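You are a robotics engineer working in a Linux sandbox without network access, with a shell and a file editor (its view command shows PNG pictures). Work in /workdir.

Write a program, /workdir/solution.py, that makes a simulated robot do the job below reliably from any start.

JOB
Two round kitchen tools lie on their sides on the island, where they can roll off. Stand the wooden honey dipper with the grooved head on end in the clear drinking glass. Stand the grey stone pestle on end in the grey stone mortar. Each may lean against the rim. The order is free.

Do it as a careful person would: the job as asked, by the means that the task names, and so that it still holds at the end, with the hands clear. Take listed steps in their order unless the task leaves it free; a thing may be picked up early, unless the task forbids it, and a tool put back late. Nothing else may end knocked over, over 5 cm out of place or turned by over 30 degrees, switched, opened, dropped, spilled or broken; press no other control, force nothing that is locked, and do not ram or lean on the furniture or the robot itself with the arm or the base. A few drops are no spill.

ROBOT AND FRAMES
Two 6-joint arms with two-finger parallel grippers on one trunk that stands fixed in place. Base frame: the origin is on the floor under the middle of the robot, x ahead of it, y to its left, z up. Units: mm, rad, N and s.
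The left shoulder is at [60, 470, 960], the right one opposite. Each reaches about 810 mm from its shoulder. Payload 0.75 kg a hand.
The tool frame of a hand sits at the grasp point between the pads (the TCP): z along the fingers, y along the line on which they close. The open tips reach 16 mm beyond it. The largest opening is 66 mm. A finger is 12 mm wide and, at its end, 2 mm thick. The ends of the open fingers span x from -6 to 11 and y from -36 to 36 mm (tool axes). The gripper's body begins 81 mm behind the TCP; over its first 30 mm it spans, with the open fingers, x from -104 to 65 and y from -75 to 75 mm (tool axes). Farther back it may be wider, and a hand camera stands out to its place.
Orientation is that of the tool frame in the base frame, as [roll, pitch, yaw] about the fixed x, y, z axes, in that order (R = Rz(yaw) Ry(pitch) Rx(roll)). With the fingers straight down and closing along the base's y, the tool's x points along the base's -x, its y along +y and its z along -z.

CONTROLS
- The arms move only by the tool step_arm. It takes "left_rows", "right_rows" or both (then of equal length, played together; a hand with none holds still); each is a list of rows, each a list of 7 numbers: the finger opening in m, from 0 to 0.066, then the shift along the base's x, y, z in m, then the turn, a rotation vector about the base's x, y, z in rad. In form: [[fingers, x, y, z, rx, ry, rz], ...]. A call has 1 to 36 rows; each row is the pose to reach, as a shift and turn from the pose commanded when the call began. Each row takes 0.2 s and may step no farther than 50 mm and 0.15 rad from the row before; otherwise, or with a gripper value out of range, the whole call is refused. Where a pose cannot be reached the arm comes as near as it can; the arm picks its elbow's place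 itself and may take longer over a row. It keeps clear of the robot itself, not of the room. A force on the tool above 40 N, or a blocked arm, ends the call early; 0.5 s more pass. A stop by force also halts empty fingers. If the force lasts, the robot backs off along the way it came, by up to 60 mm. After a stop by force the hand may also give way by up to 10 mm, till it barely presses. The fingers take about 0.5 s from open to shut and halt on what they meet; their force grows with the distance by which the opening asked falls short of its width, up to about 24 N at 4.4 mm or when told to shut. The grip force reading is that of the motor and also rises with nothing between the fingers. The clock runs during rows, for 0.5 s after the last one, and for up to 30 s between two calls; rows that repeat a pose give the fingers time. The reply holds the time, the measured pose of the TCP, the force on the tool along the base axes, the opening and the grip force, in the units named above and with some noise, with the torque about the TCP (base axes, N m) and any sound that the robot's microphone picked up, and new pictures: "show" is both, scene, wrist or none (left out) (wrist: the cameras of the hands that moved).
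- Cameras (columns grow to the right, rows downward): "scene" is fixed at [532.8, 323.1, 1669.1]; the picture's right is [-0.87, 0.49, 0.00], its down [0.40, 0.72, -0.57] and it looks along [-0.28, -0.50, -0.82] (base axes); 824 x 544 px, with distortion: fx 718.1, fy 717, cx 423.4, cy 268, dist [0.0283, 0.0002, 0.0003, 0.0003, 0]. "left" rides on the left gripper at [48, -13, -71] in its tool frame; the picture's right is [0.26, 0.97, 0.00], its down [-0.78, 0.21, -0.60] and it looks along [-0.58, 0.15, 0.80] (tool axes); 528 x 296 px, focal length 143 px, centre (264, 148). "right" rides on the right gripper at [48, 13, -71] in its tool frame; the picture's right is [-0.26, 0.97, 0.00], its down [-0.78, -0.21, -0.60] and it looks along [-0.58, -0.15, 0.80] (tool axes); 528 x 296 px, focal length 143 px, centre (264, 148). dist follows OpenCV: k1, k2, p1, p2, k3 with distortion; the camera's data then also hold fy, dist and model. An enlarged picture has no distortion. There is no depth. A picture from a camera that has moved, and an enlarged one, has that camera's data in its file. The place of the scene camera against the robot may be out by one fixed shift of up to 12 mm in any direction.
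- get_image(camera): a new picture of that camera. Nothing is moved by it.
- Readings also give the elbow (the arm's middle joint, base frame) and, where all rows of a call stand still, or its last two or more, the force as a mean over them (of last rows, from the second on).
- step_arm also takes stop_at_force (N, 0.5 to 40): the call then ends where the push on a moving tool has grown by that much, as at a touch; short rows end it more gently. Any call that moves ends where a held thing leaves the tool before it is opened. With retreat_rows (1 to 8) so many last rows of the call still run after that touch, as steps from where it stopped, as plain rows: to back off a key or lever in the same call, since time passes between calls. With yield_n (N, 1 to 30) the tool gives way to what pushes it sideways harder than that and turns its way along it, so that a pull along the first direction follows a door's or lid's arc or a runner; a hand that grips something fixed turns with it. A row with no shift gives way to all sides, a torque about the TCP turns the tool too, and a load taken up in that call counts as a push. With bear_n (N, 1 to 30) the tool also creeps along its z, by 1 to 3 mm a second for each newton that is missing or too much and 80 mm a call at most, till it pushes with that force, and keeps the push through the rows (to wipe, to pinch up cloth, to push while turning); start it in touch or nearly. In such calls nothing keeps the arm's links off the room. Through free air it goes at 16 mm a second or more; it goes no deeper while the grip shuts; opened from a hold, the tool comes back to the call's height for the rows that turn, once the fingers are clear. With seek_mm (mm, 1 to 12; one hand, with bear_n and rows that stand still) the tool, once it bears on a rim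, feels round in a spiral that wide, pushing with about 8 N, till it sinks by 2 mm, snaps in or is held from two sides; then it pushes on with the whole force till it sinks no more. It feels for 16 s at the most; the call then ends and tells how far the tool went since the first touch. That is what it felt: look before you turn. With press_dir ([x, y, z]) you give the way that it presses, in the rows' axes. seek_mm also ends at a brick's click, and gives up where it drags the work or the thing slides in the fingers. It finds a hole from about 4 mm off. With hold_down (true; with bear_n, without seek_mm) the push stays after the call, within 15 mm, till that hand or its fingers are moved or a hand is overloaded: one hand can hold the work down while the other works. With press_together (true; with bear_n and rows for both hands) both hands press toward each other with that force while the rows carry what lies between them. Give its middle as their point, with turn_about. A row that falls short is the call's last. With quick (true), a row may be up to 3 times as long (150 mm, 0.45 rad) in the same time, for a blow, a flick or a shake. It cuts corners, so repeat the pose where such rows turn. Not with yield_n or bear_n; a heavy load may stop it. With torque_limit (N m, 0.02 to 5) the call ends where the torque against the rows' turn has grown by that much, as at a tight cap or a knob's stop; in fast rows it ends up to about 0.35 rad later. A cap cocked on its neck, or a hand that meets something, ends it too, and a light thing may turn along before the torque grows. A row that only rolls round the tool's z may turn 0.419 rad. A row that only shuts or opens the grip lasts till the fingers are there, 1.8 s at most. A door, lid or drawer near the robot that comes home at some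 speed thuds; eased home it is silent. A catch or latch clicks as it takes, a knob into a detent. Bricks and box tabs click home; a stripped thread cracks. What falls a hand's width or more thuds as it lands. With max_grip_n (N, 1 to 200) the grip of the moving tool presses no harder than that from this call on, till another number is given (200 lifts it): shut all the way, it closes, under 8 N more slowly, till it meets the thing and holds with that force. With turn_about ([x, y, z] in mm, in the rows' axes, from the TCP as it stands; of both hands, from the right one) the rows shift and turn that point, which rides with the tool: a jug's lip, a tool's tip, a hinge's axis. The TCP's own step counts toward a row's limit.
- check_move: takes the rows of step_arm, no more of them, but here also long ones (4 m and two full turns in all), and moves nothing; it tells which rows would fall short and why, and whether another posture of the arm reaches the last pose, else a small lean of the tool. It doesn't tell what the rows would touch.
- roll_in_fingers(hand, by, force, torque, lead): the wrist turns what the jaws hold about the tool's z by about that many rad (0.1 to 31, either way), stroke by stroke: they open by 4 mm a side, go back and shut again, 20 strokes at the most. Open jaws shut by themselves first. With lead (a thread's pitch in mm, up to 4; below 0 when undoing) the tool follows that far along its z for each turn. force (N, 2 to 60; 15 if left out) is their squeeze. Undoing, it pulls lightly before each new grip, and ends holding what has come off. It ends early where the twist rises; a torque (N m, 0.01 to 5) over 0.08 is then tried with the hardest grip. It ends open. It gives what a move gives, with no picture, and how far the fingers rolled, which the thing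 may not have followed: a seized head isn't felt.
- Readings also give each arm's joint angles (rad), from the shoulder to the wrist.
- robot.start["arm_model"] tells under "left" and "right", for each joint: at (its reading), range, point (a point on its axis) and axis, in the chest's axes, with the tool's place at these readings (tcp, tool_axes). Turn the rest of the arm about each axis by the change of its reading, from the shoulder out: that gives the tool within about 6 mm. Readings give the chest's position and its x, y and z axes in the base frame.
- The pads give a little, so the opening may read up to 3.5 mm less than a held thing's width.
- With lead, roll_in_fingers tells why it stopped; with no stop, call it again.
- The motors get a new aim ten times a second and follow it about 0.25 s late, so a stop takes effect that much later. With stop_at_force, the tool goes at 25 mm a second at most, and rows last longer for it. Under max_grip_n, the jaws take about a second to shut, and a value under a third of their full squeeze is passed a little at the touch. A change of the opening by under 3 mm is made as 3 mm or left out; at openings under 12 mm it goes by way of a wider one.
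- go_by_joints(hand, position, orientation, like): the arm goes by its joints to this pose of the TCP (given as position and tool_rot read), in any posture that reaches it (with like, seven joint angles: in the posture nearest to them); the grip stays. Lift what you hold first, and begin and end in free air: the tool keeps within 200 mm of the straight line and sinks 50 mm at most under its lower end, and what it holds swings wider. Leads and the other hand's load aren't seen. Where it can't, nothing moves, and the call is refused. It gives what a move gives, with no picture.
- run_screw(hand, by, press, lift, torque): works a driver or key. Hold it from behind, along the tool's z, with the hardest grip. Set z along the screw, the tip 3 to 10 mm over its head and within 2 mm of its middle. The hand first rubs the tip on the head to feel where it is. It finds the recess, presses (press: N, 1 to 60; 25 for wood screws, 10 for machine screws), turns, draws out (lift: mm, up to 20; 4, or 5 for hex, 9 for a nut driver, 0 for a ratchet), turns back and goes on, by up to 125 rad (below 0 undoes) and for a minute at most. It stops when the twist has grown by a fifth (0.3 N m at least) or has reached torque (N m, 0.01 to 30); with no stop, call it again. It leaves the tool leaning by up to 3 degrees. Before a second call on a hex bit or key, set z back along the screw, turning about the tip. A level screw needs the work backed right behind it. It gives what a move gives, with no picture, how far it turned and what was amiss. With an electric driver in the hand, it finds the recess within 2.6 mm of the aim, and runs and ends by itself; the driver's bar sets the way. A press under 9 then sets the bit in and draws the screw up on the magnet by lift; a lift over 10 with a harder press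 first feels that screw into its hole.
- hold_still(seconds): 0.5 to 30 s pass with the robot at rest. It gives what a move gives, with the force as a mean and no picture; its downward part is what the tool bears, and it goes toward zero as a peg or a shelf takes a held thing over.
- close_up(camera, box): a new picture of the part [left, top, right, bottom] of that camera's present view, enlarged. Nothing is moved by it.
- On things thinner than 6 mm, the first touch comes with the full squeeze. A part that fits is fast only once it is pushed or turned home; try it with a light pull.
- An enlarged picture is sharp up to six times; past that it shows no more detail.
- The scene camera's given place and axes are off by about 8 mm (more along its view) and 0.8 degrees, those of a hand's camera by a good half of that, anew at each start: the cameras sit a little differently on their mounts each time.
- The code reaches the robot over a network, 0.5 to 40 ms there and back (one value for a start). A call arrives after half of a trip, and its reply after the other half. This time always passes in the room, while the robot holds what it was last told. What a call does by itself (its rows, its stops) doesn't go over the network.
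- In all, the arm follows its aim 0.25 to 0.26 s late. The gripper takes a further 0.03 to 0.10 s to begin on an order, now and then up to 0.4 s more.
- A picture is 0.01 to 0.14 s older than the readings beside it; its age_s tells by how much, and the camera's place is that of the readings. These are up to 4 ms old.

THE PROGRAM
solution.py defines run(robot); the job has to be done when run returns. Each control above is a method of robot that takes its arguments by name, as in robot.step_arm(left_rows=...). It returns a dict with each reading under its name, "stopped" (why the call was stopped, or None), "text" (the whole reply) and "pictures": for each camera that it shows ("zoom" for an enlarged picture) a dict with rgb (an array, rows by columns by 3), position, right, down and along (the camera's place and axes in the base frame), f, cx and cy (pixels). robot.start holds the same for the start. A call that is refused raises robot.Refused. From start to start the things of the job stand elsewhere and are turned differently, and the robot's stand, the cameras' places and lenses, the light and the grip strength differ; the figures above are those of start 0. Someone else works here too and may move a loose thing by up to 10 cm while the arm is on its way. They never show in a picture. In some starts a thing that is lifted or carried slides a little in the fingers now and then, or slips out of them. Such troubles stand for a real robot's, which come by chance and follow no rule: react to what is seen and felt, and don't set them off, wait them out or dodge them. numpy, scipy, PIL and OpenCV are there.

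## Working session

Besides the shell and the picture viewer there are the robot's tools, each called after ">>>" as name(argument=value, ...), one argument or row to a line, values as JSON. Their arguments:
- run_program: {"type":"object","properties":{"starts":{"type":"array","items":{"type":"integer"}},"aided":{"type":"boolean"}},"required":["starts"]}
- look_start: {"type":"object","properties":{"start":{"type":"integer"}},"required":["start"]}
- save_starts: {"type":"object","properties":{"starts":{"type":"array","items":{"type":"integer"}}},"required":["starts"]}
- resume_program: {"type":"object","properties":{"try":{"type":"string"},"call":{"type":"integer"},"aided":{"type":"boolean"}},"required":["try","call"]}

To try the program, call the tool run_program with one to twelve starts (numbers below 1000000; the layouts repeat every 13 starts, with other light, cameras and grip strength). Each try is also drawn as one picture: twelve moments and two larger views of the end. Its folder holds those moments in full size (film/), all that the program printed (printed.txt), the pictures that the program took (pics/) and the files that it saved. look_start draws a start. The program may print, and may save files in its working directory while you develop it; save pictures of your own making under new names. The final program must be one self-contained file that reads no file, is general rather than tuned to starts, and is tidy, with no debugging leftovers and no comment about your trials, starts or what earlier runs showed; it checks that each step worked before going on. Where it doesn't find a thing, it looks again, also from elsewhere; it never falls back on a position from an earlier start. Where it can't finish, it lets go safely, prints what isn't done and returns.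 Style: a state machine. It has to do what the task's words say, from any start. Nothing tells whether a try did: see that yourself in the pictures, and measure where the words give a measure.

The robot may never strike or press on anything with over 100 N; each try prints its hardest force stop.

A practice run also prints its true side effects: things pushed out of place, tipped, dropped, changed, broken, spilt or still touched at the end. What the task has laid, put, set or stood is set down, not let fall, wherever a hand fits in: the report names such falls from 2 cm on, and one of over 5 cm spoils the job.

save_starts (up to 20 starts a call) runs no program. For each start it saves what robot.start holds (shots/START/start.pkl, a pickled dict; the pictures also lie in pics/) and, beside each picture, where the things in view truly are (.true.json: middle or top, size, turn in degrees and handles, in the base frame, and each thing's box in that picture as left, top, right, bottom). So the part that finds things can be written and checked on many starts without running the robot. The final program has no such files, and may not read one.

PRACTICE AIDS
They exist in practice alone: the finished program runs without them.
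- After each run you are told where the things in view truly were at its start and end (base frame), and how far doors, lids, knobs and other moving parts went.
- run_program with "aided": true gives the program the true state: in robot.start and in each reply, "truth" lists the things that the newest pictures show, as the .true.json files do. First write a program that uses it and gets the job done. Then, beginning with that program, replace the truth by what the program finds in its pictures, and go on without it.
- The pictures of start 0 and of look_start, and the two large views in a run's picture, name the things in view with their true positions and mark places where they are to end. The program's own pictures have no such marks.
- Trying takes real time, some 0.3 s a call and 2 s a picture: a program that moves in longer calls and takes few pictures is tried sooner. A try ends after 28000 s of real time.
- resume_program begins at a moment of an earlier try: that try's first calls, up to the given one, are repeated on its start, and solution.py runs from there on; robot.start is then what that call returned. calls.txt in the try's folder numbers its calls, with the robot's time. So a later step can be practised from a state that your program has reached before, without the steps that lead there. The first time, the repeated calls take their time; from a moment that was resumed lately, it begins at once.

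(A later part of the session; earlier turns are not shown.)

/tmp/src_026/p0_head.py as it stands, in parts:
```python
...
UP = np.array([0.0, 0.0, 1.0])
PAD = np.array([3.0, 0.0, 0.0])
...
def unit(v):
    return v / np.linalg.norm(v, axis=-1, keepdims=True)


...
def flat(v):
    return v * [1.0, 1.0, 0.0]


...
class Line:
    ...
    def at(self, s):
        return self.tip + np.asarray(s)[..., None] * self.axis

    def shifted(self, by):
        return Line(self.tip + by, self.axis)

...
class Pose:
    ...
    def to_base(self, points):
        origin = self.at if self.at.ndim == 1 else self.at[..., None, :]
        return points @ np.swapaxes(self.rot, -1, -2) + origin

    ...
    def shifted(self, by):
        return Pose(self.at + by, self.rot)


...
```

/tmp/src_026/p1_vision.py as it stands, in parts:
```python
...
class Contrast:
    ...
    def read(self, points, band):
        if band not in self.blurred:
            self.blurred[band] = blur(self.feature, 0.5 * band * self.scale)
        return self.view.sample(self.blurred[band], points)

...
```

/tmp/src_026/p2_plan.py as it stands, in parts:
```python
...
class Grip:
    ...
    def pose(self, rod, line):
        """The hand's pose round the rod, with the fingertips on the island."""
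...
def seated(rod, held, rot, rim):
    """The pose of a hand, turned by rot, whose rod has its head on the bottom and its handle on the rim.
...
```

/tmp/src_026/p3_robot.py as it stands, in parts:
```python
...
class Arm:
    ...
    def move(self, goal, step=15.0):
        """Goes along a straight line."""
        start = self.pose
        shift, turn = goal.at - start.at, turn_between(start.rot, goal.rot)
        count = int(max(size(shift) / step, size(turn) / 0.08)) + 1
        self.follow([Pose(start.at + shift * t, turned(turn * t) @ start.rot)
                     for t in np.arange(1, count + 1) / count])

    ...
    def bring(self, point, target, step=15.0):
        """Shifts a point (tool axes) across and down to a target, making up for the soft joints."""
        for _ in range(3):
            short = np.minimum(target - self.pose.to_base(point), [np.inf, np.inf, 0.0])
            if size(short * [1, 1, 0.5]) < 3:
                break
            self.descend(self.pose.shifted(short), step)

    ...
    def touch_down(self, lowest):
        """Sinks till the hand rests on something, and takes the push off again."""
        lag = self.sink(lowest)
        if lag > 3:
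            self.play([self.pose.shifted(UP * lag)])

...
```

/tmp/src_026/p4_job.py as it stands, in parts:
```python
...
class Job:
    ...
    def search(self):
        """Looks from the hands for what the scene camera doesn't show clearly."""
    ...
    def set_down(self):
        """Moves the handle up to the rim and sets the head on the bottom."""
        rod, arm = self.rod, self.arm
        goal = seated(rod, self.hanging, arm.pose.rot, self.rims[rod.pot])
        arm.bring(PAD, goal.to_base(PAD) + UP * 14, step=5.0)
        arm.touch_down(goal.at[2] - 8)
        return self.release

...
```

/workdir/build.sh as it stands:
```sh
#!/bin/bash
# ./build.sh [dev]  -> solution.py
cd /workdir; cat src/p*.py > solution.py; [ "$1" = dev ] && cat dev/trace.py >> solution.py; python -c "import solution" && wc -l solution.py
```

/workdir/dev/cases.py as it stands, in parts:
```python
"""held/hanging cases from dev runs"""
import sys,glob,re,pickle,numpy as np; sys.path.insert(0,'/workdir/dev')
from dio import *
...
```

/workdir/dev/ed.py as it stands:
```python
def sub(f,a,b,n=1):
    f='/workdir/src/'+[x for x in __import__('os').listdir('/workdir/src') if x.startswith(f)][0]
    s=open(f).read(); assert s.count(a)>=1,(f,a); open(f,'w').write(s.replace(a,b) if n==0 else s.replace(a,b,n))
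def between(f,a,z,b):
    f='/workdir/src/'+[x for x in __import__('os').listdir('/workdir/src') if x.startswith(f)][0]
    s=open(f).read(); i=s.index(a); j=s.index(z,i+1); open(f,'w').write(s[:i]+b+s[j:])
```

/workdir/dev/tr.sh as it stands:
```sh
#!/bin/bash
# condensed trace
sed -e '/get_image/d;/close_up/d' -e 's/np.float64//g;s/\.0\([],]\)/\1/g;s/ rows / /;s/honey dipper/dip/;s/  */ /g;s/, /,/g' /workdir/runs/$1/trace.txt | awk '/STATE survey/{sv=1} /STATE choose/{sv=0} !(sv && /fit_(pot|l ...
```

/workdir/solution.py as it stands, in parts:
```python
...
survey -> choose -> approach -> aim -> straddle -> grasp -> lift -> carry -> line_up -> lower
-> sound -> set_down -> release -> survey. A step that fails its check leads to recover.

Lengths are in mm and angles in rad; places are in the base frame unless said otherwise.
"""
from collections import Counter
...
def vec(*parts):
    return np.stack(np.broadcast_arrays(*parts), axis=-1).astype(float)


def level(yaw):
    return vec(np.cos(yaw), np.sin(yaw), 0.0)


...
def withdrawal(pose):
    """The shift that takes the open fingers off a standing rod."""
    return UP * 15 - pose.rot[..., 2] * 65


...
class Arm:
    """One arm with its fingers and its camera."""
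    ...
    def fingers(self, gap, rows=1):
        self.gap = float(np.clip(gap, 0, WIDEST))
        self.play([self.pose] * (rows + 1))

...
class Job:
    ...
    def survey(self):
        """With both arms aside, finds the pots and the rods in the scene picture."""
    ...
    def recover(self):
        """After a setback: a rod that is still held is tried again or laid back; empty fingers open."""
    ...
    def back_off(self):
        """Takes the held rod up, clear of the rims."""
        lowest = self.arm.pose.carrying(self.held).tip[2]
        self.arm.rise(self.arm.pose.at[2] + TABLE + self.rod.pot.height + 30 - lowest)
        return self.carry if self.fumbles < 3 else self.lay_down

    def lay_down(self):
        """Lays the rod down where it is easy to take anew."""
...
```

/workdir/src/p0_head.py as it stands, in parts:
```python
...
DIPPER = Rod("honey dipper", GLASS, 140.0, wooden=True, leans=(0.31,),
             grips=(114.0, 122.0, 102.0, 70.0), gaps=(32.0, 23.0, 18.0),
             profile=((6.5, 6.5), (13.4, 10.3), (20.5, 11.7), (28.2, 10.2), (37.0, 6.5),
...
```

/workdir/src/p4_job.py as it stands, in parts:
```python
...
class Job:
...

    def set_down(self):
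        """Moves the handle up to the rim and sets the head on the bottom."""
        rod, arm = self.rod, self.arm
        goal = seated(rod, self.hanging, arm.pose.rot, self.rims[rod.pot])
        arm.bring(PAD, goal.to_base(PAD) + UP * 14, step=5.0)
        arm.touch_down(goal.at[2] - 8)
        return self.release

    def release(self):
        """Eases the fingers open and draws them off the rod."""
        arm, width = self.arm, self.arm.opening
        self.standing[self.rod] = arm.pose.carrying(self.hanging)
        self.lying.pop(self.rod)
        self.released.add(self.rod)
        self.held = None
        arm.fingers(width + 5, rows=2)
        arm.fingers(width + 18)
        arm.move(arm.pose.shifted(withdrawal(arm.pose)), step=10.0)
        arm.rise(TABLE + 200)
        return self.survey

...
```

```bash
cd /workdir && cat > t34.py <<'EOF'
import glob,re,numpy as np
for run in sorted(glob.glob('runs/02[467]_*')):
    T=open(run+'/trace.txt').read().replace('np.float64','').split('\n'); st=''; rod=''
    for l in T:
        w=l.split()
        if l.startswith('STATE'):
            st,rod=w[1],w[2]
            if st=='approach': g=re.search(r'Grip\((.*)\) bias',l)[1].replace("hand=",'').replace('(','').replace(')','')
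            if st=='sound': S=[];D=[]
            if st=='release' and rod=='honey': z0=min(S); print(run[5:],g,'|',h,'|',hg,'|',[round(z-z0,1) for z in D[-3:]])
        m=re.search(r'(\d+) rows \[(.*?)\] -> \[(.*?)\] F \[(.*?)\]',l)
        if m and st in('sound','set_down'): (S if st=='sound' else D).append(eval(m[3])[2])
        if 'fit_held' in l and st=='lift': h=re.search(r's \d+ z0 \S+ tilt \S+',l)[0]
        if 'fit_hanging' in l: hg=re.search(r's \d+ z0 \S+ tilt \S+',l)[0]
EOF
python t34.py
```

```text
024_start102 'right', side=1, s=114.0, tilt=0.34, gap=32.0, roll=0.3, skew=0.0, draw=35.0 | s 117 z0 12 tilt 16 | s 118 z0 4 tilt 23 | [-0.7, -1.8, -1.9]
024_start109 'left', side=1, s=122.0, tilt=0.5, gap=32.0, roll=0.0, skew=0.0, draw=0.0 | s 126 z0 13 tilt 16 | s 127 z0 11 tilt 16 | [-0.4, -0.8, -1.0]
024_start68 'right', side=1, s=122.0, tilt=0.34, gap=32.0, roll=0.0, skew=0.0, draw=0.0 | s 130 z0 10 tilt 14 | s 132 z0 14 tilt 15 | [0.2, -0.2, -0.4]
024_start71 'left', side=1, s=122.0, tilt=0.34, gap=32.0, roll=0.3, skew=0.0, draw=0.0 | s 124 z0 11 tilt 5 | s 126 z0 10 tilt 7 | [0.4, 0.5, -0.5]
024_start72 'left', side=1, s=114.0, tilt=0.34, gap=23.0, roll=0.0, skew=0.0, draw=0.0 | s 118 z0 9 tilt 26 | s 116 z0 16 tilt 26 | [-0.6, -1.1, -1.8]
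024_start73 'right', side=1, s=122.0, tilt=0.17, gap=32.0, roll=-0.15, skew=0.0, draw=35.0 | s 125 z0 13 tilt 6 | s 127 z0 13 tilt 10 | [0.7, 1.5, 1.1]
024_start74 'left', side=1, s=114.0, tilt=0.34, gap=32.0, roll=0.15, skew=0.12, draw=35.0 | s 112 z0 12 tilt 6 | s 114 z0 -1 tilt 11 | [-0.6, -0.4, -0.7]
024_start75 'left', side=1, s=122.0, tilt=0.17, gap=32.0, roll=0.0, skew=0.0, draw=35.0 | s 121 z0 10 tilt 7 | s 116 z0 18 tilt 5 | [0.3, -0.1, -0.4]
024_start76 'right', side=1, s=122.0, tilt=0.34, gap=32.0, roll=0.3, skew=0.0, draw=35.0 | s 118 z0 16 tilt 18 | s 113 z0 15 tilt 22 | [-0.1, -0.4, -1.0]
024_start77 'left', side=1, s=122.0, tilt=0.34, gap=32.0, roll=0.0, skew=0.0, draw=0.0 | s 126 z0 11 tilt 17 | s 126 z0 10 tilt 17 | [6.5, 0.3, -0.8]
024_start78 'right', side=1, s=122.0, tilt=0.34, gap=32.0, roll=0.0, skew=0.0, draw=0.0 | s 125 z0 11 tilt 15 | s 128 z0 9 tilt 18 | [0.3, -0.2, -0.2]
024_start79 'left', side=1, s=122.0, tilt=0.34, gap=32.0, roll=-0.15, skew=0.0, draw=0.0 | s 129 z0 13 tilt 15 | s 129 z0 12 tilt 13 | [-0.3, -0.6, -0.7]
026_start102 'right', side=1, s=114.0, tilt=0.34, gap=32.0, roll=0.3, skew=0.0, draw=35.0 | s 118 z0 12 tilt 17 | s 117 z0 5 tilt 22 | [-0.2, -0.5, -0.8]
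027_start73 'right', side=1, s=122.0, tilt=0.17, gap=32.0, roll=-0.15, skew=0.0, draw=35.0 | s 124 z0 11 tilt 6 | s 125 z0 12 tilt 12 | [0.5, 0.3, 0.2]
027_start74 'left', side=1, s=122.0, tilt=0.17, gap=32.0, roll=0.3, skew=0.0, draw=35.0 | s 124 z0 13 tilt 6 | s 128 z0 6 tilt 9 | [-0.4, -0.2, -0.6]
027_start75 'left', side=1, s=122.0, tilt=0.17, gap=32.0, roll=0.0, skew=0.0, draw=35.0 | s 122 z0 11 tilt 7 | s 117 z0 19 tilt 9 | [1.0, 0.6, -0.1]
027_start80 'left', side=1, s=122.0, tilt=0.5, gap=32.0, roll=0.0, skew=0.0, draw=0.0 | s 130 z0 13 tilt 14 | s 133 z0 7 tilt 16 | [-0.3, -0.6, -0.6]
027_start81 'right', side=1, s=122.0, tilt=0.34, gap=32.0, roll=0.0, skew=0.0, draw=0.0 | s 127 z0 10 tilt 14 | s 128 z0 15 tilt 15 | [3.9, 4.2, 3.2]
027_start82 'left', side=1, s=122.0, tilt=0.34, gap=32.0, roll=0.15, skew=0.12, draw=70.0 | s 125 z0 11 tilt 15 | s 123 z0 11 tilt 24 | [0.2, -0.1, -0.4]
027_start83 'left', side=1, s=122.0, tilt=0.5, gap=32.0, roll=0.0, skew=0.0, draw=0.0 | s 128 z0 12 tilt 15 | s 131 z0 5 tilt 15 | [0.8, -0.4, -0.5]
027_start84 'left', side=1, s=114.0, tilt=0.17, gap=32.0, roll=0.15, skew=0.0, draw=0.0 | s 122 z0 11 tilt 6 | s 123 z0 9 tilt 6 | [-0.4, -0.4, -0.7]
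027_start85 'left', side=1, s=122.0, tilt=0.5, gap=32.0, roll=0.0, skew=0.0, draw=0.0 | s 127 z0 12 tilt 26 | s 127 z0 10 tilt 25 | [-0.7, -1.9, -4.4]
027_start88 'left', side=1, s=122.0, tilt=0.17, gap=32.0, roll=0.0, skew=0.0, draw=35.0 | s 122 z0 12 tilt 6 | s 117 z0 18 tilt 10 | [0.3, -0.1, -0.2]
027_start90 'left', side=1, s=122.0, tilt=0.34, gap=32.0, roll=0.0, skew=0.0, draw=0.0 | s 128 z0 10 tilt 15 | s 130 z0 7 tilt 14 | [0.2, -0.1, -0.7]
```

```bash
cd /workdir && dev/tr.sh 026_start102 | awk '/STATE grasp pestle/{p=1} p; /STATE choose/{if(p)exit}'; cat > /tmp/e2.py <<'EOF'
import sys; sys.path.insert(0,'/workdir/dev')
from ed import *
sub('p0','grips=(114.0, 122.0, 102.0, 70.0)','grips=(112.0, 118.0, 102.0, 70.0)')
between('p4','    def set_down','    def release','''    def set_down(self):
        """Moves the handle up to the rim and sets the head on the bottom, clear of the wall's slope."""
        rod, arm, rim = self.rod, self.arm, self.rims[self.rod.pot]
        goal = seated(rod, self.hanging, arm.pose.rot, rim)
        arm.bring(PAD, goal.to_base(PAD) + UP * 14, step=5.0)
        for _ in range(4):
            arm.touch_down(goal.at[2] - 8)
            if arm.pose.at[2] < goal.at[2] + 4:
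                break
            arm.move(arm.pose.shifted(unit(flat(rim - goal.to_base(PAD))) * 2))
        return self.release

''')
EOF
python /tmp/e2.py; ./build.sh dev; sed -n 28,62p runs/027_start74/calls.txt | tr '\n' ';'
```

```text
STATE grasp pestle bias [-12,-5,0]
 20 t 68.4 r 2 [35,0,0,0] -> [585.5,-188.5,923.9] F [-13.8,-8.8,-2] op 35.0 
 21 t 69.3 r 2 [35,-2,-1,-5] -> [585.2,-189.8,918.7] F [11.5,8.3,7.6] op 35.0 
 22 t 70.8 r 4 [0,0,0,0] -> [585.3,-190.3,918.5] F [-0.3,-0.6,3.1] op 26.3 
STATE lift pestle bias [-12,-5,0]
 23 t 72.0 r 3 [0,1,1,18] -> [584.2,-189.8,927.1] F [-12.8,-8.3,-5.6] op 26.3 
 24 t 74.5 r 10 [0,3,1,76] -> [588.6,-187.8,1007.6] F [-24.2,-16.6,-11] op 26.3 
 fit 9 fit_held pestle [590,-187,1011] yaw 167 lean 97 s 72 z0 -4 tilt -32 sup 0.91 err [-3,0,3]
STATE carry pestle bias [-12,-5,0]
STATE lay_down pestle bias [-12,-5,0]
 26 t 78.3 r 14 [0,-179,1,28] -> [413.5,-186.3,1027.7] F [11.9,12.9,0.2] op 26.0 
 27 t 81.4 r 13 [0,-1,1,-110] -> [409.8,-188.3,934.8] F [1.8,0.3,4] op 26.0 
 28 t 82.5 r 3 [0,-0,0,-5] -> [409.4,-188.2,929.3] F [2.1,0.2,2.7] op 26.0 
 29 t 83.7 r 3 [0,-0,-0,-5] -> [409.5,-188.2,924.5] F [1.6,0.5,3.1] op 26.0 
 30 t 84.8 r 3 [0,-0,0,-5] -> [409.8,-187.7,920.8] F [1.6,0.2,4.7] op 26.0 
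 31 t 85.9 r 3 [0,0,0,-5] -> [410.3,-187.9,919.4] F [0.8,2,9.7] op 26.0 
 32 t 86.7 r 1 [0,0,0,5] -> [410.2,-187.9,919.4] F [0.5,-0.8,1] op 26.0 
 33 t 87.4 r 1 [0,0,0,7] -> [408.4,-189.5,919.1] F [-0.1,-2.3,-4.4] op 26.0 
 34 t 88.1 r 1 [0,0,0,2] -> [407.1,-190.1,919.5] F [-5.1,-6.4,-6.6] op 26.0 
 35 t 88.8 r 1 [0,0,0,2] -> [406.6,-190.5,919.9] F [-5.1,-5.4,-7.2] op 25.8 
 36 t 89.6 r 1 [0,0,0,2] -> [407,-190.3,921.2] F [-4,-4.6,-9.2] op 25.8 
 37 t 90.7 r 2 [46,0,0,0] -> [407.4,-189.4,922.5] F [-0.8,-1.7,-4.7] op 45.9 
STATE survey pestle bias [-12,-5,0]
 38 t 92.8 r 8 [46,0,-0,102] -> [410.9,-187.7,1020.8] F [1.4,-0.2,-7.7] op 45.9 
 39 t 97.4 r 20 [66,-131,-263,149] -> [284.5,-448.6,1182.8] F [2.9,1.3,-7] op 65.8 
 fit 12 fit_standing pestle [567,-355,991] yaw 108 lean 34 sup 0.27 err [153,-165,72]
 fit 15 fit_lying pestle [410,-187,917] yaw -178 lean 93 sup 0.95 err [-4,3,-2]
 fit 17 fit_lying dip [365,-34,908] yaw -57 lean 94 sup 0.95 err [-3,2,-4]
STATE choose pestle bias [-12,-5,0]
1593 solution.py
28 44.4 s step_arm;29 46.7 s step_arm;30 46.8 s get_image;31 54.9 s step_arm;32 58.6 s step_arm;33 58.6 s get_image;34 59.0 s close_up;35 61.4 s step_arm;36 62.9 s step_arm;37 64.5 s step_arm;38 64.5 s get_image;39 64.8 s close_up;40 67.1 s step_arm;41 68.2 s step_arm;42 69.4 s step_arm;43 70.5 s step_arm;44 71.6 s step_arm;45 72.7 s step_arm;46 73.8 s step_arm;47 75.0 s step_arm;48 75.8 s step_arm;49 77.1 s step_arm;50 79.5 s step_arm;51 80.6 s step_arm;52 81.7 s step_arm;53 82.4 s step_arm;54 82.5 s close_up;55 83.8 s step_arm;56 84.9 s step_arm;57 87.2 s step_arm;58 87.3 s close_up;59 94.2 s step_arm;60 94.2 s get_image;61 94.3 s close_up;62 94.5 s close_up;
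```

```bash
cd /workdir && cat dev/xlib.py && cat > /tmp/x.py <<'EOF'

def run(robot):
    st=dict(robot.hold_still(seconds=0.5)); st['pictures']={c:robot.get_image(camera=c)['pictures'][c] for c in('scene','left','right')}
    class R:
        start=st; Refused=robot.Refused
        def __getattr__(s,n): return getattr(robot,n)
    arm=Arm(R(),'right'); arm.gap=0
    def true(tag):
        T={t['name']:t for t in robot.close_up(camera='scene',box=[100,100,800,544]).get('truth') or []}
        p=T['pestle']; th=np.radians(abs(p['tilt']-90)); ax=UP*np.cos(th)-level(np.radians(p['yaw']))*np.sin(th); h=np.array(p['centre'])-ax*55.5-vec(556,-72,924); d=unit(flat(ax))
        print(tag,arm.pose.at,'off %.0f z %.1f lean %.0f'%(h@d,h[2],np.degrees(th)))
    true('start'); goal=1027.2
    for _ in range(3):
        arm.move(arm.pose.shifted(unit(vec(34,19,0))*2)); arm.touch_down(goal-8); true('again')
        if arm.pose.at[2]<goal+4: break
    w=arm.opening; arm.fingers(w+5,rows=2); arm.fingers(w+18); arm.move(arm.pose.shifted(withdrawal(arm.pose)),step=10.); true('after')
EOF
cat src/p*.py /tmp/x.py > solution.py
```

```text
class _A(Arm):
    def __init__(s,robot,hand):
        s.robot,s.hand,s.readings=robot,hand,robot.start; s.gap,s.sides=0.,np.zeros(6)
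def tru(robot):
    r=robot.close_up(camera='scene',box=[200,250,600,544]); T={t['name']:t for t in r['truth']}
    p,m=T['pestle'],vec(*T['mortar']['centre'][:2],924); th=np.radians(p['tilt']-90)
    ax=UP*np.cos(th)-level(np.radians(p['yaw']))*np.sin(th); L=Line(np.array(p['centre'])-ax*75.5,ax)
    return L,m
def show(robot,tag):
    L,m=tru(robot); h=L.at(20)-m
    print(tag,'head',h.round(1),'off %.0f lean %.0f'%(size(flat(h)),np.degrees(np.arccos(L.axis[2]))))
    return L,m
def setlean(a,L,lean,d):
    want=np.cos(lean)*UP+np.sin(lean)*d; w=np.cross(L.axis,want); R=turned(w); h=L.at(20)
    a.move(Pose(h+R@(a.pose.at-h),R@a.pose.rot),5.)
def trials(robot,T,hand='right'):
    a=_A(robot,hand); L,m=tru(robot); d=unit(flat(L.axis))
    for lean,off in T:
        setlean(a,L,np.radians(lean),d); L,m=tru(robot); hd=a.pose.own(L).at(20)
        a.bring(hd,m+d*off+UP*34,step=5.); a.touch_down(a.pose.at[2]-25); show(robot,(lean,off))
        a.fingers(a.opening+5,rows=2); L,m=show(robot,'   ->')
        if L.axis[2]<0.8: return
        a.fingers(0,rows=3); a.move(a.pose.shifted(UP*14),5.); L,m=tru(robot)
def wall(robot,T,hand='right',sign=1):
    a=_A(robot,hand); L,m=tru(robot); d=unit(flat(L.axis))*sign
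    for lean,err,side in T:
        own=a.pose.own(L); s=(PAD-own.tip)@own.axis
        a.bring(own.at(20),m+UP*34,step=5.); L,m=tru(robot)
        setlean(a,L,np.radians(lean),d); L,m=tru(robot); own=a.pose.own(L); s=(PAD-own.tip)@own.axis
        rest=np.radians(20.5); goal=m+d*(22+(s-20)*np.sin(rest)+err)+np.cross(UP,d)*side+UP*(20+(s-20)*np.cos(rest))
        a.bring(own.at(s),goal+UP*14,step=5.); a.touch_down(a.pose.at[2]-22); L,m=show(robot,(lean,err,side,round(s)))
        print('   grip err',((L.at(s)-goal)@d+err).round(1),end='')
        a.fingers(a.opening+5,rows=2); L,m=show(robot,'   ->')
        if L.axis[2]<0.8: return
        a.fingers(0,rows=3); a.move(a.pose.shifted(UP*14),5.); L,m=tru(robot)
```

>>> resume_program(
  try="027_start74",
  call=53,
  aided=true,
)

```text
start 74: the program ran to its end; ended at 92 s after 14 calls; force stops 0; side effects: none; picture: runs/028_start74/film.png
truly, at the start (base frame, mm): honey dipper middle [406.0, -46.0, 912.0], turned -124.0 degrees; tumbler top [542.0, 172.0, 912.0], turned 173.0 degrees; pestle middle [409.0, -324.0, 919.0], turned -15.0 degrees; mortar top [556.0, -72.0, 924.0], turned -152.0 degrees; tumbler middle [542.0, 172.0, 946.0], turned 173.0 degrees; mortar middle [556.0, -72.0, 945.0], turned -152.0 degrees
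truly, at the end (base frame, mm): honey dipper middle [406.0, -46.0, 912.0], turned -124.0 degrees; pestle middle [519.0, -89.0, 997.0], turned 16.0 degrees; mortar top [556.0, -72.0, 924.0], turned -152.0 degrees; mortar middle [556.0, -72.0, 945.0], turned -152.0 degrees; piece of bread middle [699.0, -55.0, 980.0]; piece of bread middle [699.0, -74.0, 961.0]; piece of bread middle [714.0, -92.0, 971.0]; piece of bread middle [705.0, -53.0, 961.0]; piece of bread middle [708.0, -67.0, 947.0]; piece of bread middle [723.0, -75.0, 968.0]; piece of bread middle [714.0, -24.0, 974.0]; piece of bread middle [734.0, -104.0, 956.0]; piece of bread middle [737.0, -49.0, 981.0]; piece of bread middle [732.0, -90.0, 939.0]; piece of bread middle [741.0, -77.0, 952.0]; piece of bread middle [744.0, -57.0, 964.0]
start [ 519.  -110.2 1034.2] off 24 z 26.2 lean 18
again [ 520.2 -108.4 1028.1] off 22 z 20.2 lean 18
after [ 466.7 -128.9 1077.5] off 22 z 20.5 lean 19
```

```bash
cd /workdir && cat > /tmp/e3.py <<'EOF'
import sys; sys.path.insert(0,'/workdir/dev')
from ed import *
sub('p0','''-> sound -> set_down -> release -> survey. A step that fails its check leads to recover.
''','''-> sound -> set_down -> release -> survey.
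What the survey misses is looked for in search. A step that fails its check leads to recover, and with
a tool in the hand on to back_off. A tool that can't be stood from its grip is moved in lay_down.
''')
EOF
python /tmp/e3.py; ./build.sh; awk 'length>110' solution.py; python -m pyflakes solution.py 2>&1 | head; python - <<'EOF'
import ast,re
s=open('/workdir/solution.py').read(); t=ast.parse(s)
names=[n.name for n in ast.walk(t) if isinstance(n,(ast.FunctionDef,ast.ClassDef))]+[x.id for n in t.body if isinstance(n,ast.Assign) for y in n.targets for x in ast.walk(y) if isinstance(x,ast.Name)]
print('unused',[n for n in names if len(re.findall(r'\b'+n+r'\b',s))<2])
EOF
grep -n "open(\|truth\|pickle" solution.py; cp -r src /tmp/src_029; md5sum solution.py
```

```text
1510 solution.py
        return np.where(self.read(points + normals * 7, 2.0) > 0.7, np.nan, self.across(points, normals, band))
        fits = (fit_pot(closer(guess), pot, guess, spread, hidden) for guess in guesses() if view.shows(guess))
        self.stand = plan_stand(self.arm.hand, rod, held, self.rims[rod.pot], room, self.scene.fixed.eye, near)
python3.13: No module named pyflakes
unused ['__getitem__']
84a01b24d36ac3af55d8568ddd51abd0  solution.py
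```

>>> run_program(
  starts=[120,121,122,123,124,125,126,127,128,129,130,131],
)

```text
start 120: the program ran to its end; ended at 570 s after 268 calls; force stops 0; side effects: none; picture: runs/029_start120/film.png
truly, at the start (base frame, mm): honey dipper middle [390.0, -23.0, 912.0], turned 75.0 degrees; tumbler top [508.0, 120.0, 912.0], turned 24.0 degrees; pestle middle [332.0, -272.0, 919.0], turned -32.0 degrees; mortar middle [521.0, -172.0, 945.0], turned 58.0 degrees; tumbler middle [508.0, 120.0, 946.0], turned 24.0 degrees; piece of bread middle [649.0, -55.0, 980.0]; piece of bread middle [664.0, -92.0, 971.0]; piece of bread middle [649.0, -41.0, 950.0]; piece of bread middle [655.0, -16.0, 950.0]; piece of bread middle [664.0, -24.0, 974.0]; piece of bread middle [673.0, -75.0, 968.0]; parsley sprig middle [562.0, -478.0, 909.0], turned 94.0 degrees; piece of bread middle [684.0, -104.0, 956.0]; piece of bread middle [687.0, -49.0, 981.0]; piece of bread middle [691.0, 8.0, 977.0]; parsley sprig middle [612.0, -435.0, 909.0], turned 86.0 degrees
truly, at the end (base frame, mm): honey dipper middle [523.0, 99.0, 978.0], turned 121.0 degrees; tumbler top [508.0, 120.0, 912.0], turned 24.0 degrees; pestle middle [493.0, -198.0, 991.0], turned 49.0 degrees; mortar top [521.0, -172.0, 924.0], turned 58.0 degrees; parsley sprig middle [562.0, -478.0, 909.0], turned 94.0 degrees; parsley sprig middle [612.0, -435.0, 909.0], turned 86.0 degrees; mortar middle [521.0, -172.0, 945.0], turned 58.0 degrees
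approach: the pestle is not under the hand
approach: the pestle is not under the hand
approach: the pestle is not under the hand
approach: the pestle is not under the hand
approach: the pestle is not under the hand
approach: the pestle is not under the hand
approach: the pestle is not under the hand
approach: the pestle is not under the hand
The pestle stands in the mortar.
The honey dipper stands in the glass.

start 121: the program ran to its end; ended at 184 s after 126 calls; force stops 0; side effects: none; picture: runs/029_start121/film.png
truly, at the start (base frame, mm): honey dipper middle [352.0, -10.0, 912.0], turned -57.0 degrees; tumbler top [514.0, 79.0, 912.0], turned -12.0 degrees; pestle middle [334.0, -329.0, 919.0], turned -113.0 degrees; mortar top [515.0, -195.0, 924.0], turned -67.0 degrees; mortar middle [515.0, -195.0, 945.0], turned -67.0 degrees; piece of bread middle [649.0, -105.0, 980.0]; piece of bread middle [649.0, -124.0, 961.0]; piece of bread middle [664.0, -142.0, 971.0]
truly, at the end (base frame, mm): honey dipper middle [528.0, 61.0, 977.0], turned 129.0 degrees; tumbler top [514.0, 79.0, 912.0], turned -12.0 degrees; pestle middle [478.0, -208.0, 997.0], turned 25.0 degrees; mortar top [515.0, -195.0, 924.0], turned -67.0 degrees; parsley sprig middle [562.0, -528.0, 909.0], turned 94.0 degrees; mortar middle [515.0, -195.0, 945.0], turned -67.0 degrees; parsley sprig middle [612.0, -485.0, 909.0], turned 86.0 degrees
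The pestle stands in the mortar.
The honey dipper stands in the glass.

start 122: the program ran to its end; ended at 215 s after 142 calls; force stops 0; side effects: none; picture: runs/029_start122/film.png
truly, at the start (base frame, mm): honey dipper middle [385.0, -18.0, 912.0], turned -40.0 degrees; tumbler top [414.0, 127.0, 912.0], turned -53.0 degrees; pestle middle [379.0, -175.0, 919.0], turned 64.0 degrees; mortar top [526.0, -177.0, 924.0], turned 5.0 degrees; tumbler middle [414.0, 127.0, 946.0], turned -53.0 degrees; mortar middle [526.0, -177.0, 945.0], turned 5.0 degrees; parsley sprig middle [562.0, -478.0, 909.0], turned 94.0 degrees; parsley sprig middle [612.0, -435.0, 909.0], turned 86.0 degrees; piece of bread middle [649.0, -55.0, 980.0]; piece of bread middle [664.0, -24.0, 974.0]; piece of bread middle [702.0, -95.0, 968.0]; piece of bread middle [687.0, -49.0, 981.0]; piece of bread middle [716.0, -80.0, 982.0]; piece of bread middle [691.0, 8.0, 977.0]
truly, at the end (base frame, mm): honey dipper middle [437.0, 130.0, 978.0], turned -177.0 degrees; pestle middle [539.0, -143.0, 997.0], turned -103.0 degrees; parsley sprig middle [562.0, -478.0, 909.0], turned 94.0 degrees; tumbler middle [414.0, 127.0, 946.0], turned -53.0 degrees; parsley sprig middle [612.0, -435.0, 909.0], turned 86.0 degrees; mortar middle [526.0, -176.0, 945.0], turned 4.0 degrees
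The pestle stands in the mortar.
The honey dipper stands in the glass.

start 123: the program ran to its end; ended at 268 s after 207 calls; force stops 0; side effects: none; picture: runs/029_start123/film.png
truly, at the start (base frame, mm): honey dipper middle [322.0, 40.0, 912.0], turned -114.0 degrees; tumbler top [460.0, 131.0, 912.0], turned 162.0 degrees; pestle middle [320.0, -180.0, 919.0], turned 69.0 degrees; mortar top [500.0, -223.0, 924.0], turned 72.0 degrees; tumbler middle [460.0, 131.0, 946.0], turned 162.0 degrees; mortar middle [500.0, -223.0, 945.0], turned 72.0 degrees; piece of bread middle [649.0, -5.0, 980.0]; parsley sprig middle [612.0, -385.0, 909.0], turned 86.0 degrees; piece of bread middle [664.0, 26.0, 974.0]; piece of bread middle [691.0, 58.0, 977.0]; piece of bread middle [687.0, 1.0, 981.0]; piece of bread middle [702.0, -45.0, 968.0]
truly, at the end (base frame, mm): honey dipper middle [479.0, 112.0, 981.0], turned 130.0 degrees; pestle middle [468.0, -248.0, 997.0], turned 30.0 degrees; mortar top [500.0, -223.0, 924.0], turned 72.0 degrees; parsley sprig middle [562.0, -428.0, 909.0], turned 94.0 degrees; mortar middle [500.0, -223.0, 945.0], turned 72.0 degrees; parsley sprig middle [612.0, -385.0, 909.0], turned 86.0 degrees; tumbler middle [460.0, 131.0, 946.0], turned 162.0 degrees
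lift: stopped in row 6 (right hand): the held thing left the tool; the commanded pose is now the measured one
The pestle stands in the mortar.
The honey dipper stands in the glass.

start 124: the program ran to its end; ended at 163 s after 116 calls; force stops 0; side effects: none; picture: runs/029_start124/film.png
truly, at the start (base frame, mm): honey dipper middle [334.0, 138.0, 912.0], turned 30.0 degrees; pestle middle [364.0, -210.0, 919.0], turned 54.0 degrees; mortar top [511.0, -9.0, 924.0], turned -95.0 degrees; mortar middle [511.0, -9.0, 945.0], turned -95.0 degrees; tumbler middle [528.0, 190.0, 946.0], turned -35.0 degrees; piece of bread middle [649.0, -6.0, 980.0]; piece of bread middle [664.0, -42.0, 971.0]; piece of bread middle [659.0, -35.0, 953.0]; piece of bread middle [649.0, 9.0, 950.0]; piece of bread middle [673.0, -25.0, 968.0]; piece of bread middle [664.0, 26.0, 974.0]; piece of bread middle [655.0, 34.0, 950.0]; piece of bread middle [684.0, -54.0, 956.0]; piece of bread middle [687.0, 1.0, 981.0]; piece of bread middle [694.0, -7.0, 964.0]; piece of bread middle [702.0, -45.0, 968.0]
truly, at the end (base frame, mm): honey dipper middle [547.0, 176.0, 978.0], turned 138.0 degrees; pestle middle [483.0, -38.0, 996.0], turned 50.0 degrees; mortar top [511.0, -9.0, 924.0], turned -95.0 degrees; parsley sprig middle [562.0, -428.0, 909.0], turned 94.0 degrees; tumbler middle [528.0, 190.0, 946.0], turned -35.0 degrees; parsley sprig middle [612.0, -385.0, 909.0], turned 86.0 degrees
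The pestle stands in the mortar.
The honey dipper stands in the glass.

start 125: the program ran to its end; ended at 269 s after 183 calls; force stops 0; side effects: none; picture: runs/029_start125/film.png
truly, at the start (base frame, mm): honey dipper middle [357.0, 44.0, 912.0], turned 113.0 degrees; tumbler top [456.0, 203.0, 912.0], turned -49.0 degrees; pestle middle [347.0, -105.0, 919.0], turned 19.0 degrees; mortar top [460.0, -262.0, 924.0], turned 160.0 degrees; tumbler middle [456.0, 203.0, 946.0], turned -49.0 degrees; mortar middle [460.0, -262.0, 945.0], turned 160.0 degrees; piece of bread middle [649.0, -5.0, 980.0]; piece of bread middle [649.0, -24.0, 961.0]; piece of bread middle [664.0, 26.0, 974.0]; piece of bread middle [655.0, -3.0, 961.0]; piece of bread middle [664.0, -42.0, 971.0]; piece of bread middle [673.0, -25.0, 968.0]; piece of bread middle [691.0, 58.0, 977.0]; piece of bread middle [683.0, 51.0, 956.0]; piece of bread middle [687.0, 1.0, 981.0]; parsley sprig middle [562.0, -428.0, 909.0], turned 94.0 degrees
truly, at the end (base frame, mm): honey dipper middle [479.0, 193.0, 979.0], turned 156.0 degrees; tumbler top [456.0, 203.0, 912.0], turned -49.0 degrees; pestle middle [494.0, -274.0, 998.0], turned 161.0 degrees; mortar middle [460.0, -262.0, 945.0], turned 160.0 degrees; parsley sprig middle [562.0, -428.0, 909.0], turned 94.0 degrees; tumbler middle [456.0, 203.0, 946.0], turned -49.0 degrees; parsley sprig middle [612.0, -385.0, 909.0], turned 86.0 degrees
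The pestle stands in the mortar.
The honey dipper stands in the glass.

start 126: the program ran to its end; ended at 552 s after 299 calls; force stops 0; side effects: pestle on the floor; picture: runs/029_start126/film.png
truly, at the start (base frame, mm): honey dipper middle [406.0, -46.0, 912.0], turned -124.0 degrees; tumbler top [542.0, 172.0, 912.0], turned 173.0 degrees; pestle middle [409.0, -324.0, 919.0], turned -15.0 degrees; mortar top [556.0, -72.0, 924.0], turned -152.0 degrees; mortar middle [556.0, -72.0, 945.0], turned -152.0 degrees; tumbler middle [542.0, 172.0, 946.0], turned 173.0 degrees; piece of bread middle [699.0, -55.0, 980.0]; piece of bread middle [714.0, -92.0, 971.0]; piece of bread middle [709.0, -85.0, 953.0]; piece of bread middle [699.0, -41.0, 950.0]; piece of bread middle [723.0, -75.0, 968.0]; piece of bread middle [714.0, -24.0, 974.0]; piece of bread middle [705.0, -16.0, 950.0]; piece of bread middle [734.0, -104.0, 956.0]
truly, at the end (base frame, mm): honey dipper middle [555.0, 192.0, 978.0], turned -123.0 degrees; tumbler top [542.0, 172.0, 912.0], turned 173.0 degrees; mortar top [556.0, -72.0, 924.0], turned -152.0 degrees; parsley sprig middle [612.0, -478.0, 909.0], turned 94.0 degrees
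lift: stopped in row 9 (right hand): the held thing left the tool; the commanded pose is now the measured one
aim: the pestle is not under the hand
approach: the pestle is not under the hand
aim: the pestle is not under the hand
aim: the pestle is not under the hand
aim: the pestle is not under the hand
aim: the pestle is not under the hand
approach: the pestle is not under the hand
approach: the pestle is not under the hand
aim: the pestle is not under the hand
aim: the pestle is not under the hand
NOT DONE: the pestle is not seen standing in the mortar (not found).
The honey dipper stands in the glass.

start 127: the program ran to its end; ended at 204 s after 154 calls; force stops 0; side effects: none; picture: runs/029_start127/film.png
truly, at the start (base frame, mm): honey dipper middle [346.0, 98.0, 912.0], turned -172.0 degrees; tumbler top [465.0, -30.0, 912.0], turned -82.0 degrees; pestle middle [344.0, -273.0, 919.0], turned 113.0 degrees; mortar top [498.0, -226.0, 924.0], turned 152.0 degrees; mortar middle [498.0, -226.0, 945.0], turned 152.0 degrees; tumbler middle [465.0, -30.0, 946.0], turned -82.0 degrees; parsley sprig middle [562.0, -478.0, 909.0], turned 94.0 degrees; parsley sprig middle [612.0, -435.0, 909.0], turned 86.0 degrees; piece of bread middle [649.0, -74.0, 961.0]; piece of bread middle [664.0, -92.0, 971.0]; piece of bread middle [649.0, -55.0, 980.0]; piece of bread middle [655.0, -53.0, 961.0]; piece of bread middle [673.0, -75.0, 968.0]; piece of bread middle [684.0, -104.0, 956.0]; piece of bread middle [682.0, -90.0, 939.0]; piece of bread middle [664.0, -24.0, 974.0]
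truly, at the end (base frame, mm): honey dipper middle [468.0, -55.0, 979.0], turned 100.0 degrees; tumbler top [465.0, -30.0, 912.0], turned -82.0 degrees; pestle middle [534.0, -233.0, 998.0], turned 166.0 degrees; parsley sprig middle [562.0, -478.0, 909.0], turned 94.0 degrees; mortar middle [499.0, -226.0, 945.0], turned 153.0 degrees; parsley sprig middle [612.0, -435.0, 909.0], turned 86.0 degrees
lift: stopped in row 6 (left hand): the held thing left the tool; the commanded pose is now the measured one
The pestle stands in the mortar.
The honey dipper stands in the glass.

start 128: the program ran to its end; ended at 411 s after 225 calls; force stops 1, the hardest at 40 N; side effects: none; picture: runs/029_start128/film.png
truly, at the start (base frame, mm): honey dipper middle [368.0, -36.0, 912.0], turned -57.0 degrees; tumbler top [509.0, -59.0, 912.0], turned 88.0 degrees; pestle middle [504.0, -203.0, 919.0], turned -173.0 degrees; mortar top [547.0, -323.0, 924.0], turned 101.0 degrees; mortar middle [547.0, -323.0, 945.0], turned 101.0 degrees; tumbler middle [509.0, -59.0, 946.0], turned 88.0 degrees
truly, at the end (base frame, mm): honey dipper middle [521.0, -34.0, 976.0], turned -114.0 degrees; tumbler top [509.0, -59.0, 912.0], turned 88.0 degrees; pestle middle [531.0, -253.0, 915.0], turned -166.0 degrees; mortar top [543.0, -315.0, 924.0], turned 87.0 degrees; mortar middle [543.0, -315.0, 945.0], turned 87.0 degrees; parsley sprig middle [612.0, -478.0, 909.0], turned 94.0 degrees
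lift: stopped in row 6 (right hand): the held thing left the tool; the commanded pose is now the measured one
lift: stopped in row 7 (right hand): the held thing left the tool; the commanded pose is now the measured one
straddle: stopped in row 2 (right hand): the force on the tool passed its limit at 40 N (the readings are from after the stop); the commanded pose is now the measured one
aim: the honey dipper is not under the hand
approach: the pestle is not under the hand
approach: the pestle is not under the hand
lift: stopped in row 6 (right hand): the held thing left the tool; the commanded pose is now the measured one
NOT DONE: the pestle is not seen standing in the mortar (no room or reach to take it).
The honey dipper stands in the glass.

start 129: the program ran to its end; ended at 257 s after 175 calls; force stops 0; side effects: none; picture: runs/029_start129/film.png
truly, at the start (base frame, mm): honey dipper middle [400.0, 25.0, 912.0], turned -20.0 degrees; tumbler top [484.0, 202.0, 912.0], turned 40.0 degrees; pestle middle [327.0, -296.0, 919.0], turned 58.0 degrees; mortar top [529.0, -254.0, 924.0], turned -25.0 degrees; mortar middle [529.0, -254.0, 945.0], turned -25.0 degrees; tumbler middle [484.0, 202.0, 946.0], turned 40.0 degrees; piece of bread middle [649.0, -74.0, 961.0]; piece of bread middle [649.0, -56.0, 980.0]; parsley sprig middle [562.0, -478.0, 909.0], turned 94.0 degrees; piece of bread middle [664.0, -92.0, 971.0]; piece of bread middle [664.0, -24.0, 974.0]; piece of bread middle [673.0, -75.0, 968.0]; parsley sprig middle [612.0, -435.0, 909.0], turned 86.0 degrees; piece of bread middle [684.0, -104.0, 956.0]; piece of bread middle [691.0, 8.0, 977.0]; piece of bread middle [683.0, 1.0, 956.0]
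truly, at the end (base frame, mm): honey dipper middle [494.0, 181.0, 978.0], turned 118.0 degrees; pestle middle [560.0, -258.0, 986.0], turned -178.0 degrees; mortar top [529.0, -254.0, 924.0], turned -25.0 degrees; parsley sprig middle [562.0, -478.0, 909.0], turned 94.0 degrees; mortar middle [529.0, -254.0, 945.0], turned -25.0 degrees; tumbler middle [484.0, 202.0, 946.0], turned 40.0 degrees; parsley sprig middle [612.0, -435.0, 909.0], turned 86.0 degrees
aim: the pestle is not under the hand
lift: stopped in row 8 (right hand): the held thing left the tool; the commanded pose is now the measured one
The pestle stands in the mortar.
The honey dipper stands in the glass.

start 130: the program ran to its end; ended at 232 s after 144 calls; force stops 0; side effects: none; picture: runs/029_start130/film.png
truly, at the start (base frame, mm): honey dipper middle [346.0, 33.0, 912.0], turned 94.0 degrees; tumbler top [529.0, 34.0, 912.0], turned -7.0 degrees; pestle middle [391.0, -225.0, 919.0], turned 57.0 degrees; mortar top [535.0, -214.0, 924.0], turned -172.0 degrees; mortar middle [535.0, -214.0, 945.0], turned -172.0 degrees; tumbler middle [529.0, 34.0, 946.0], turned -7.0 degrees; parsley sprig middle [612.0, -478.0, 909.0], turned 94.0 degrees; parsley sprig middle [662.0, -435.0, 909.0], turned 86.0 degrees; piece of bread middle [699.0, -74.0, 961.0]; piece of bread middle [699.0, -55.0, 980.0]; piece of bread middle [714.0, -92.0, 971.0]; piece of bread middle [709.0, -85.0, 953.0]
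truly, at the end (base frame, mm): honey dipper middle [500.0, 27.0, 977.0], turned 27.0 degrees; tumbler top [529.0, 34.0, 912.0], turned -7.0 degrees; pestle middle [505.0, -236.0, 998.0], turned 31.0 degrees; mortar top [535.0, -214.0, 924.0], turned -172.0 degrees; mortar middle [535.0, -214.0, 945.0], turned -172.0 degrees; parsley sprig middle [612.0, -478.0, 909.0], turned 94.0 degrees
aim: the pestle is not under the hand
The pestle stands in the mortar.
The honey dipper stands in the glass.

start 131: the program ran to its end; ended at 252 s after 171 calls; force stops 2, the hardest at 40 N; side effects: none; picture: runs/029_start131/film.png
truly, at the start (base frame, mm): honey dipper middle [312.0, 85.0, 912.0], turned -65.0 degrees; tumbler top [465.0, 162.0, 912.0], turned -35.0 degrees; pestle middle [316.0, -134.0, 919.0], turned 82.0 degrees; mortar top [514.0, -23.0, 924.0], turned -30.0 degrees; tumbler middle [465.0, 162.0, 946.0], turned -35.0 degrees; mortar middle [514.0, -23.0, 945.0], turned -30.0 degrees; piece of bread middle [649.0, -5.0, 980.0]; piece of bread middle [664.0, -42.0, 971.0]; piece of bread middle [649.0, 9.0, 950.0]; piece of bread middle [655.0, 34.0, 950.0]; piece of bread middle [659.0, -35.0, 953.0]; piece of bread middle [664.0, 26.0, 974.0]; piece of bread middle [673.0, -25.0, 968.0]; piece of bread middle [691.0, 58.0, 977.0]; piece of bread middle [684.0, -54.0, 956.0]; piece of bread middle [683.0, 51.0, 956.0]
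truly, at the end (base frame, mm): honey dipper middle [477.0, 142.0, 978.0], turned 125.0 degrees; tumbler top [465.0, 162.0, 912.0], turned -35.0 degrees; pestle middle [493.0, -57.0, 996.0], turned 57.0 degrees; mortar top [514.0, -23.0, 924.0], turned -30.0 degrees; parsley sprig middle [562.0, -428.0, 909.0], turned 94.0 degrees; tumbler middle [465.0, 162.0, 946.0], turned -35.0 degrees; parsley sprig middle [612.0, -385.0, 909.0], turned 86.0 degrees
lower: stopped in row 3 (right hand): the force on the tool passed its limit at 40 N (the readings are from after the stop); the commanded pose is now the measured one
back_off: stopped in row 3 (right hand): the force on the tool passed its limit at 40 N (the readings are from after the stop); the commanded pose is now the measured one
line_up: the pestle doesn't come to hang over the mortar
The pestle stands in the mortar.
The honey dipper stands in the glass.
```

```bash
cd /workdir; head -60 runs/029_start126/calls.txt | tr '\n' ';'; ls runs/029_start126/pics | head -60 | tr '\n' ' '
```

```text
1 5.2 s step_arm;2 9.3 s step_arm;3 9.3 s get_image;4 9.5 s close_up;5 9.7 s close_up;6 12.2 s close_up;7 15.2 s close_up;8 24.1 s step_arm;9 26.0 s step_arm;10 26.0 s get_image;11 27.2 s step_arm;12 35.0 s step_arm;13 37.0 s step_arm;14 37.0 s get_image;15 37.0 s close_up;16 37.2 s close_up;17 39.5 s close_up;18 42.3 s close_up;19 50.9 s step_arm;20 52.8 s step_arm;21 52.9 s get_image;22 54.9 s step_arm;23 54.9 s get_image;24 56.3 s step_arm;25 57.2 s step_arm;26 58.4 s step_arm;27 59.5 s step_arm;28 60.6 s step_arm;29 61.7 s step_arm;30 62.4 s step_arm;31 62.4 s get_image;32 63.4 s step_arm;33 64.1 s step_arm;34 64.8 s step_arm;35 65.5 s step_arm;36 66.3 s step_arm;37 67.4 s step_arm;38 68.9 s step_arm;39 70.0 s step_arm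;40 73.1 s step_arm;41 73.8 s step_arm;42 74.5 s step_arm;43 75.8 s step_arm;44 83.6 s step_arm;45 85.3 s step_arm;46 85.3 s get_image;47 85.3 s close_up;48 85.5 s close_up;49 85.6 s close_up;50 87.8 s close_up;51 88.5 s close_up;52 89.1 s close_up;53 91.6 s close_up;54 97.6 s step_arm;55 97.6 s get_image;56 105.6 s step_arm;57 110.5 s step_arm;58 110.5 s get_image;59 113.4 s step_arm;60 113.4 s get_image;000_left.json 000_left.png 000_right.json 000_right.png 000_scene.json 000_scene.png 004_scene.json 004_scene.png 005_zoom.json 005_zoom.png 006_zoom.json 006_zoom.png 007_zoom.json 007_zoom.png 008_zoom.json 008_zoom.png 013_right.json 013_right.png 018_scene.json 018_scene.png 019_zoom.json 019_zoom.png 020_zoom.json 020_zoom.png 021_zoom.json 021_zoom.png 022_zoom.json 022_zoom.png 027_right.json 027_right.png 029_right.json 029_right.png 039_right.json 039_right.png 057_scene.json 057_scene.png 058_zoom.json 058_zoom.png 059_zoom.json 059_zoom.png 060_zoom.json 060_zoom.png 061_zoom.json 061_zoom.png 062_zoom.json 062_zoom.png 063_zoom.json 063_zoom.png 064_zoom.json 064_zoom.png 068_right.json 068_right.png 072_right.json 072_right.png 075_right.json 075_right.png 079_scene.json 079_scene.png 080_zoom.json 080_zoom.png 
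```

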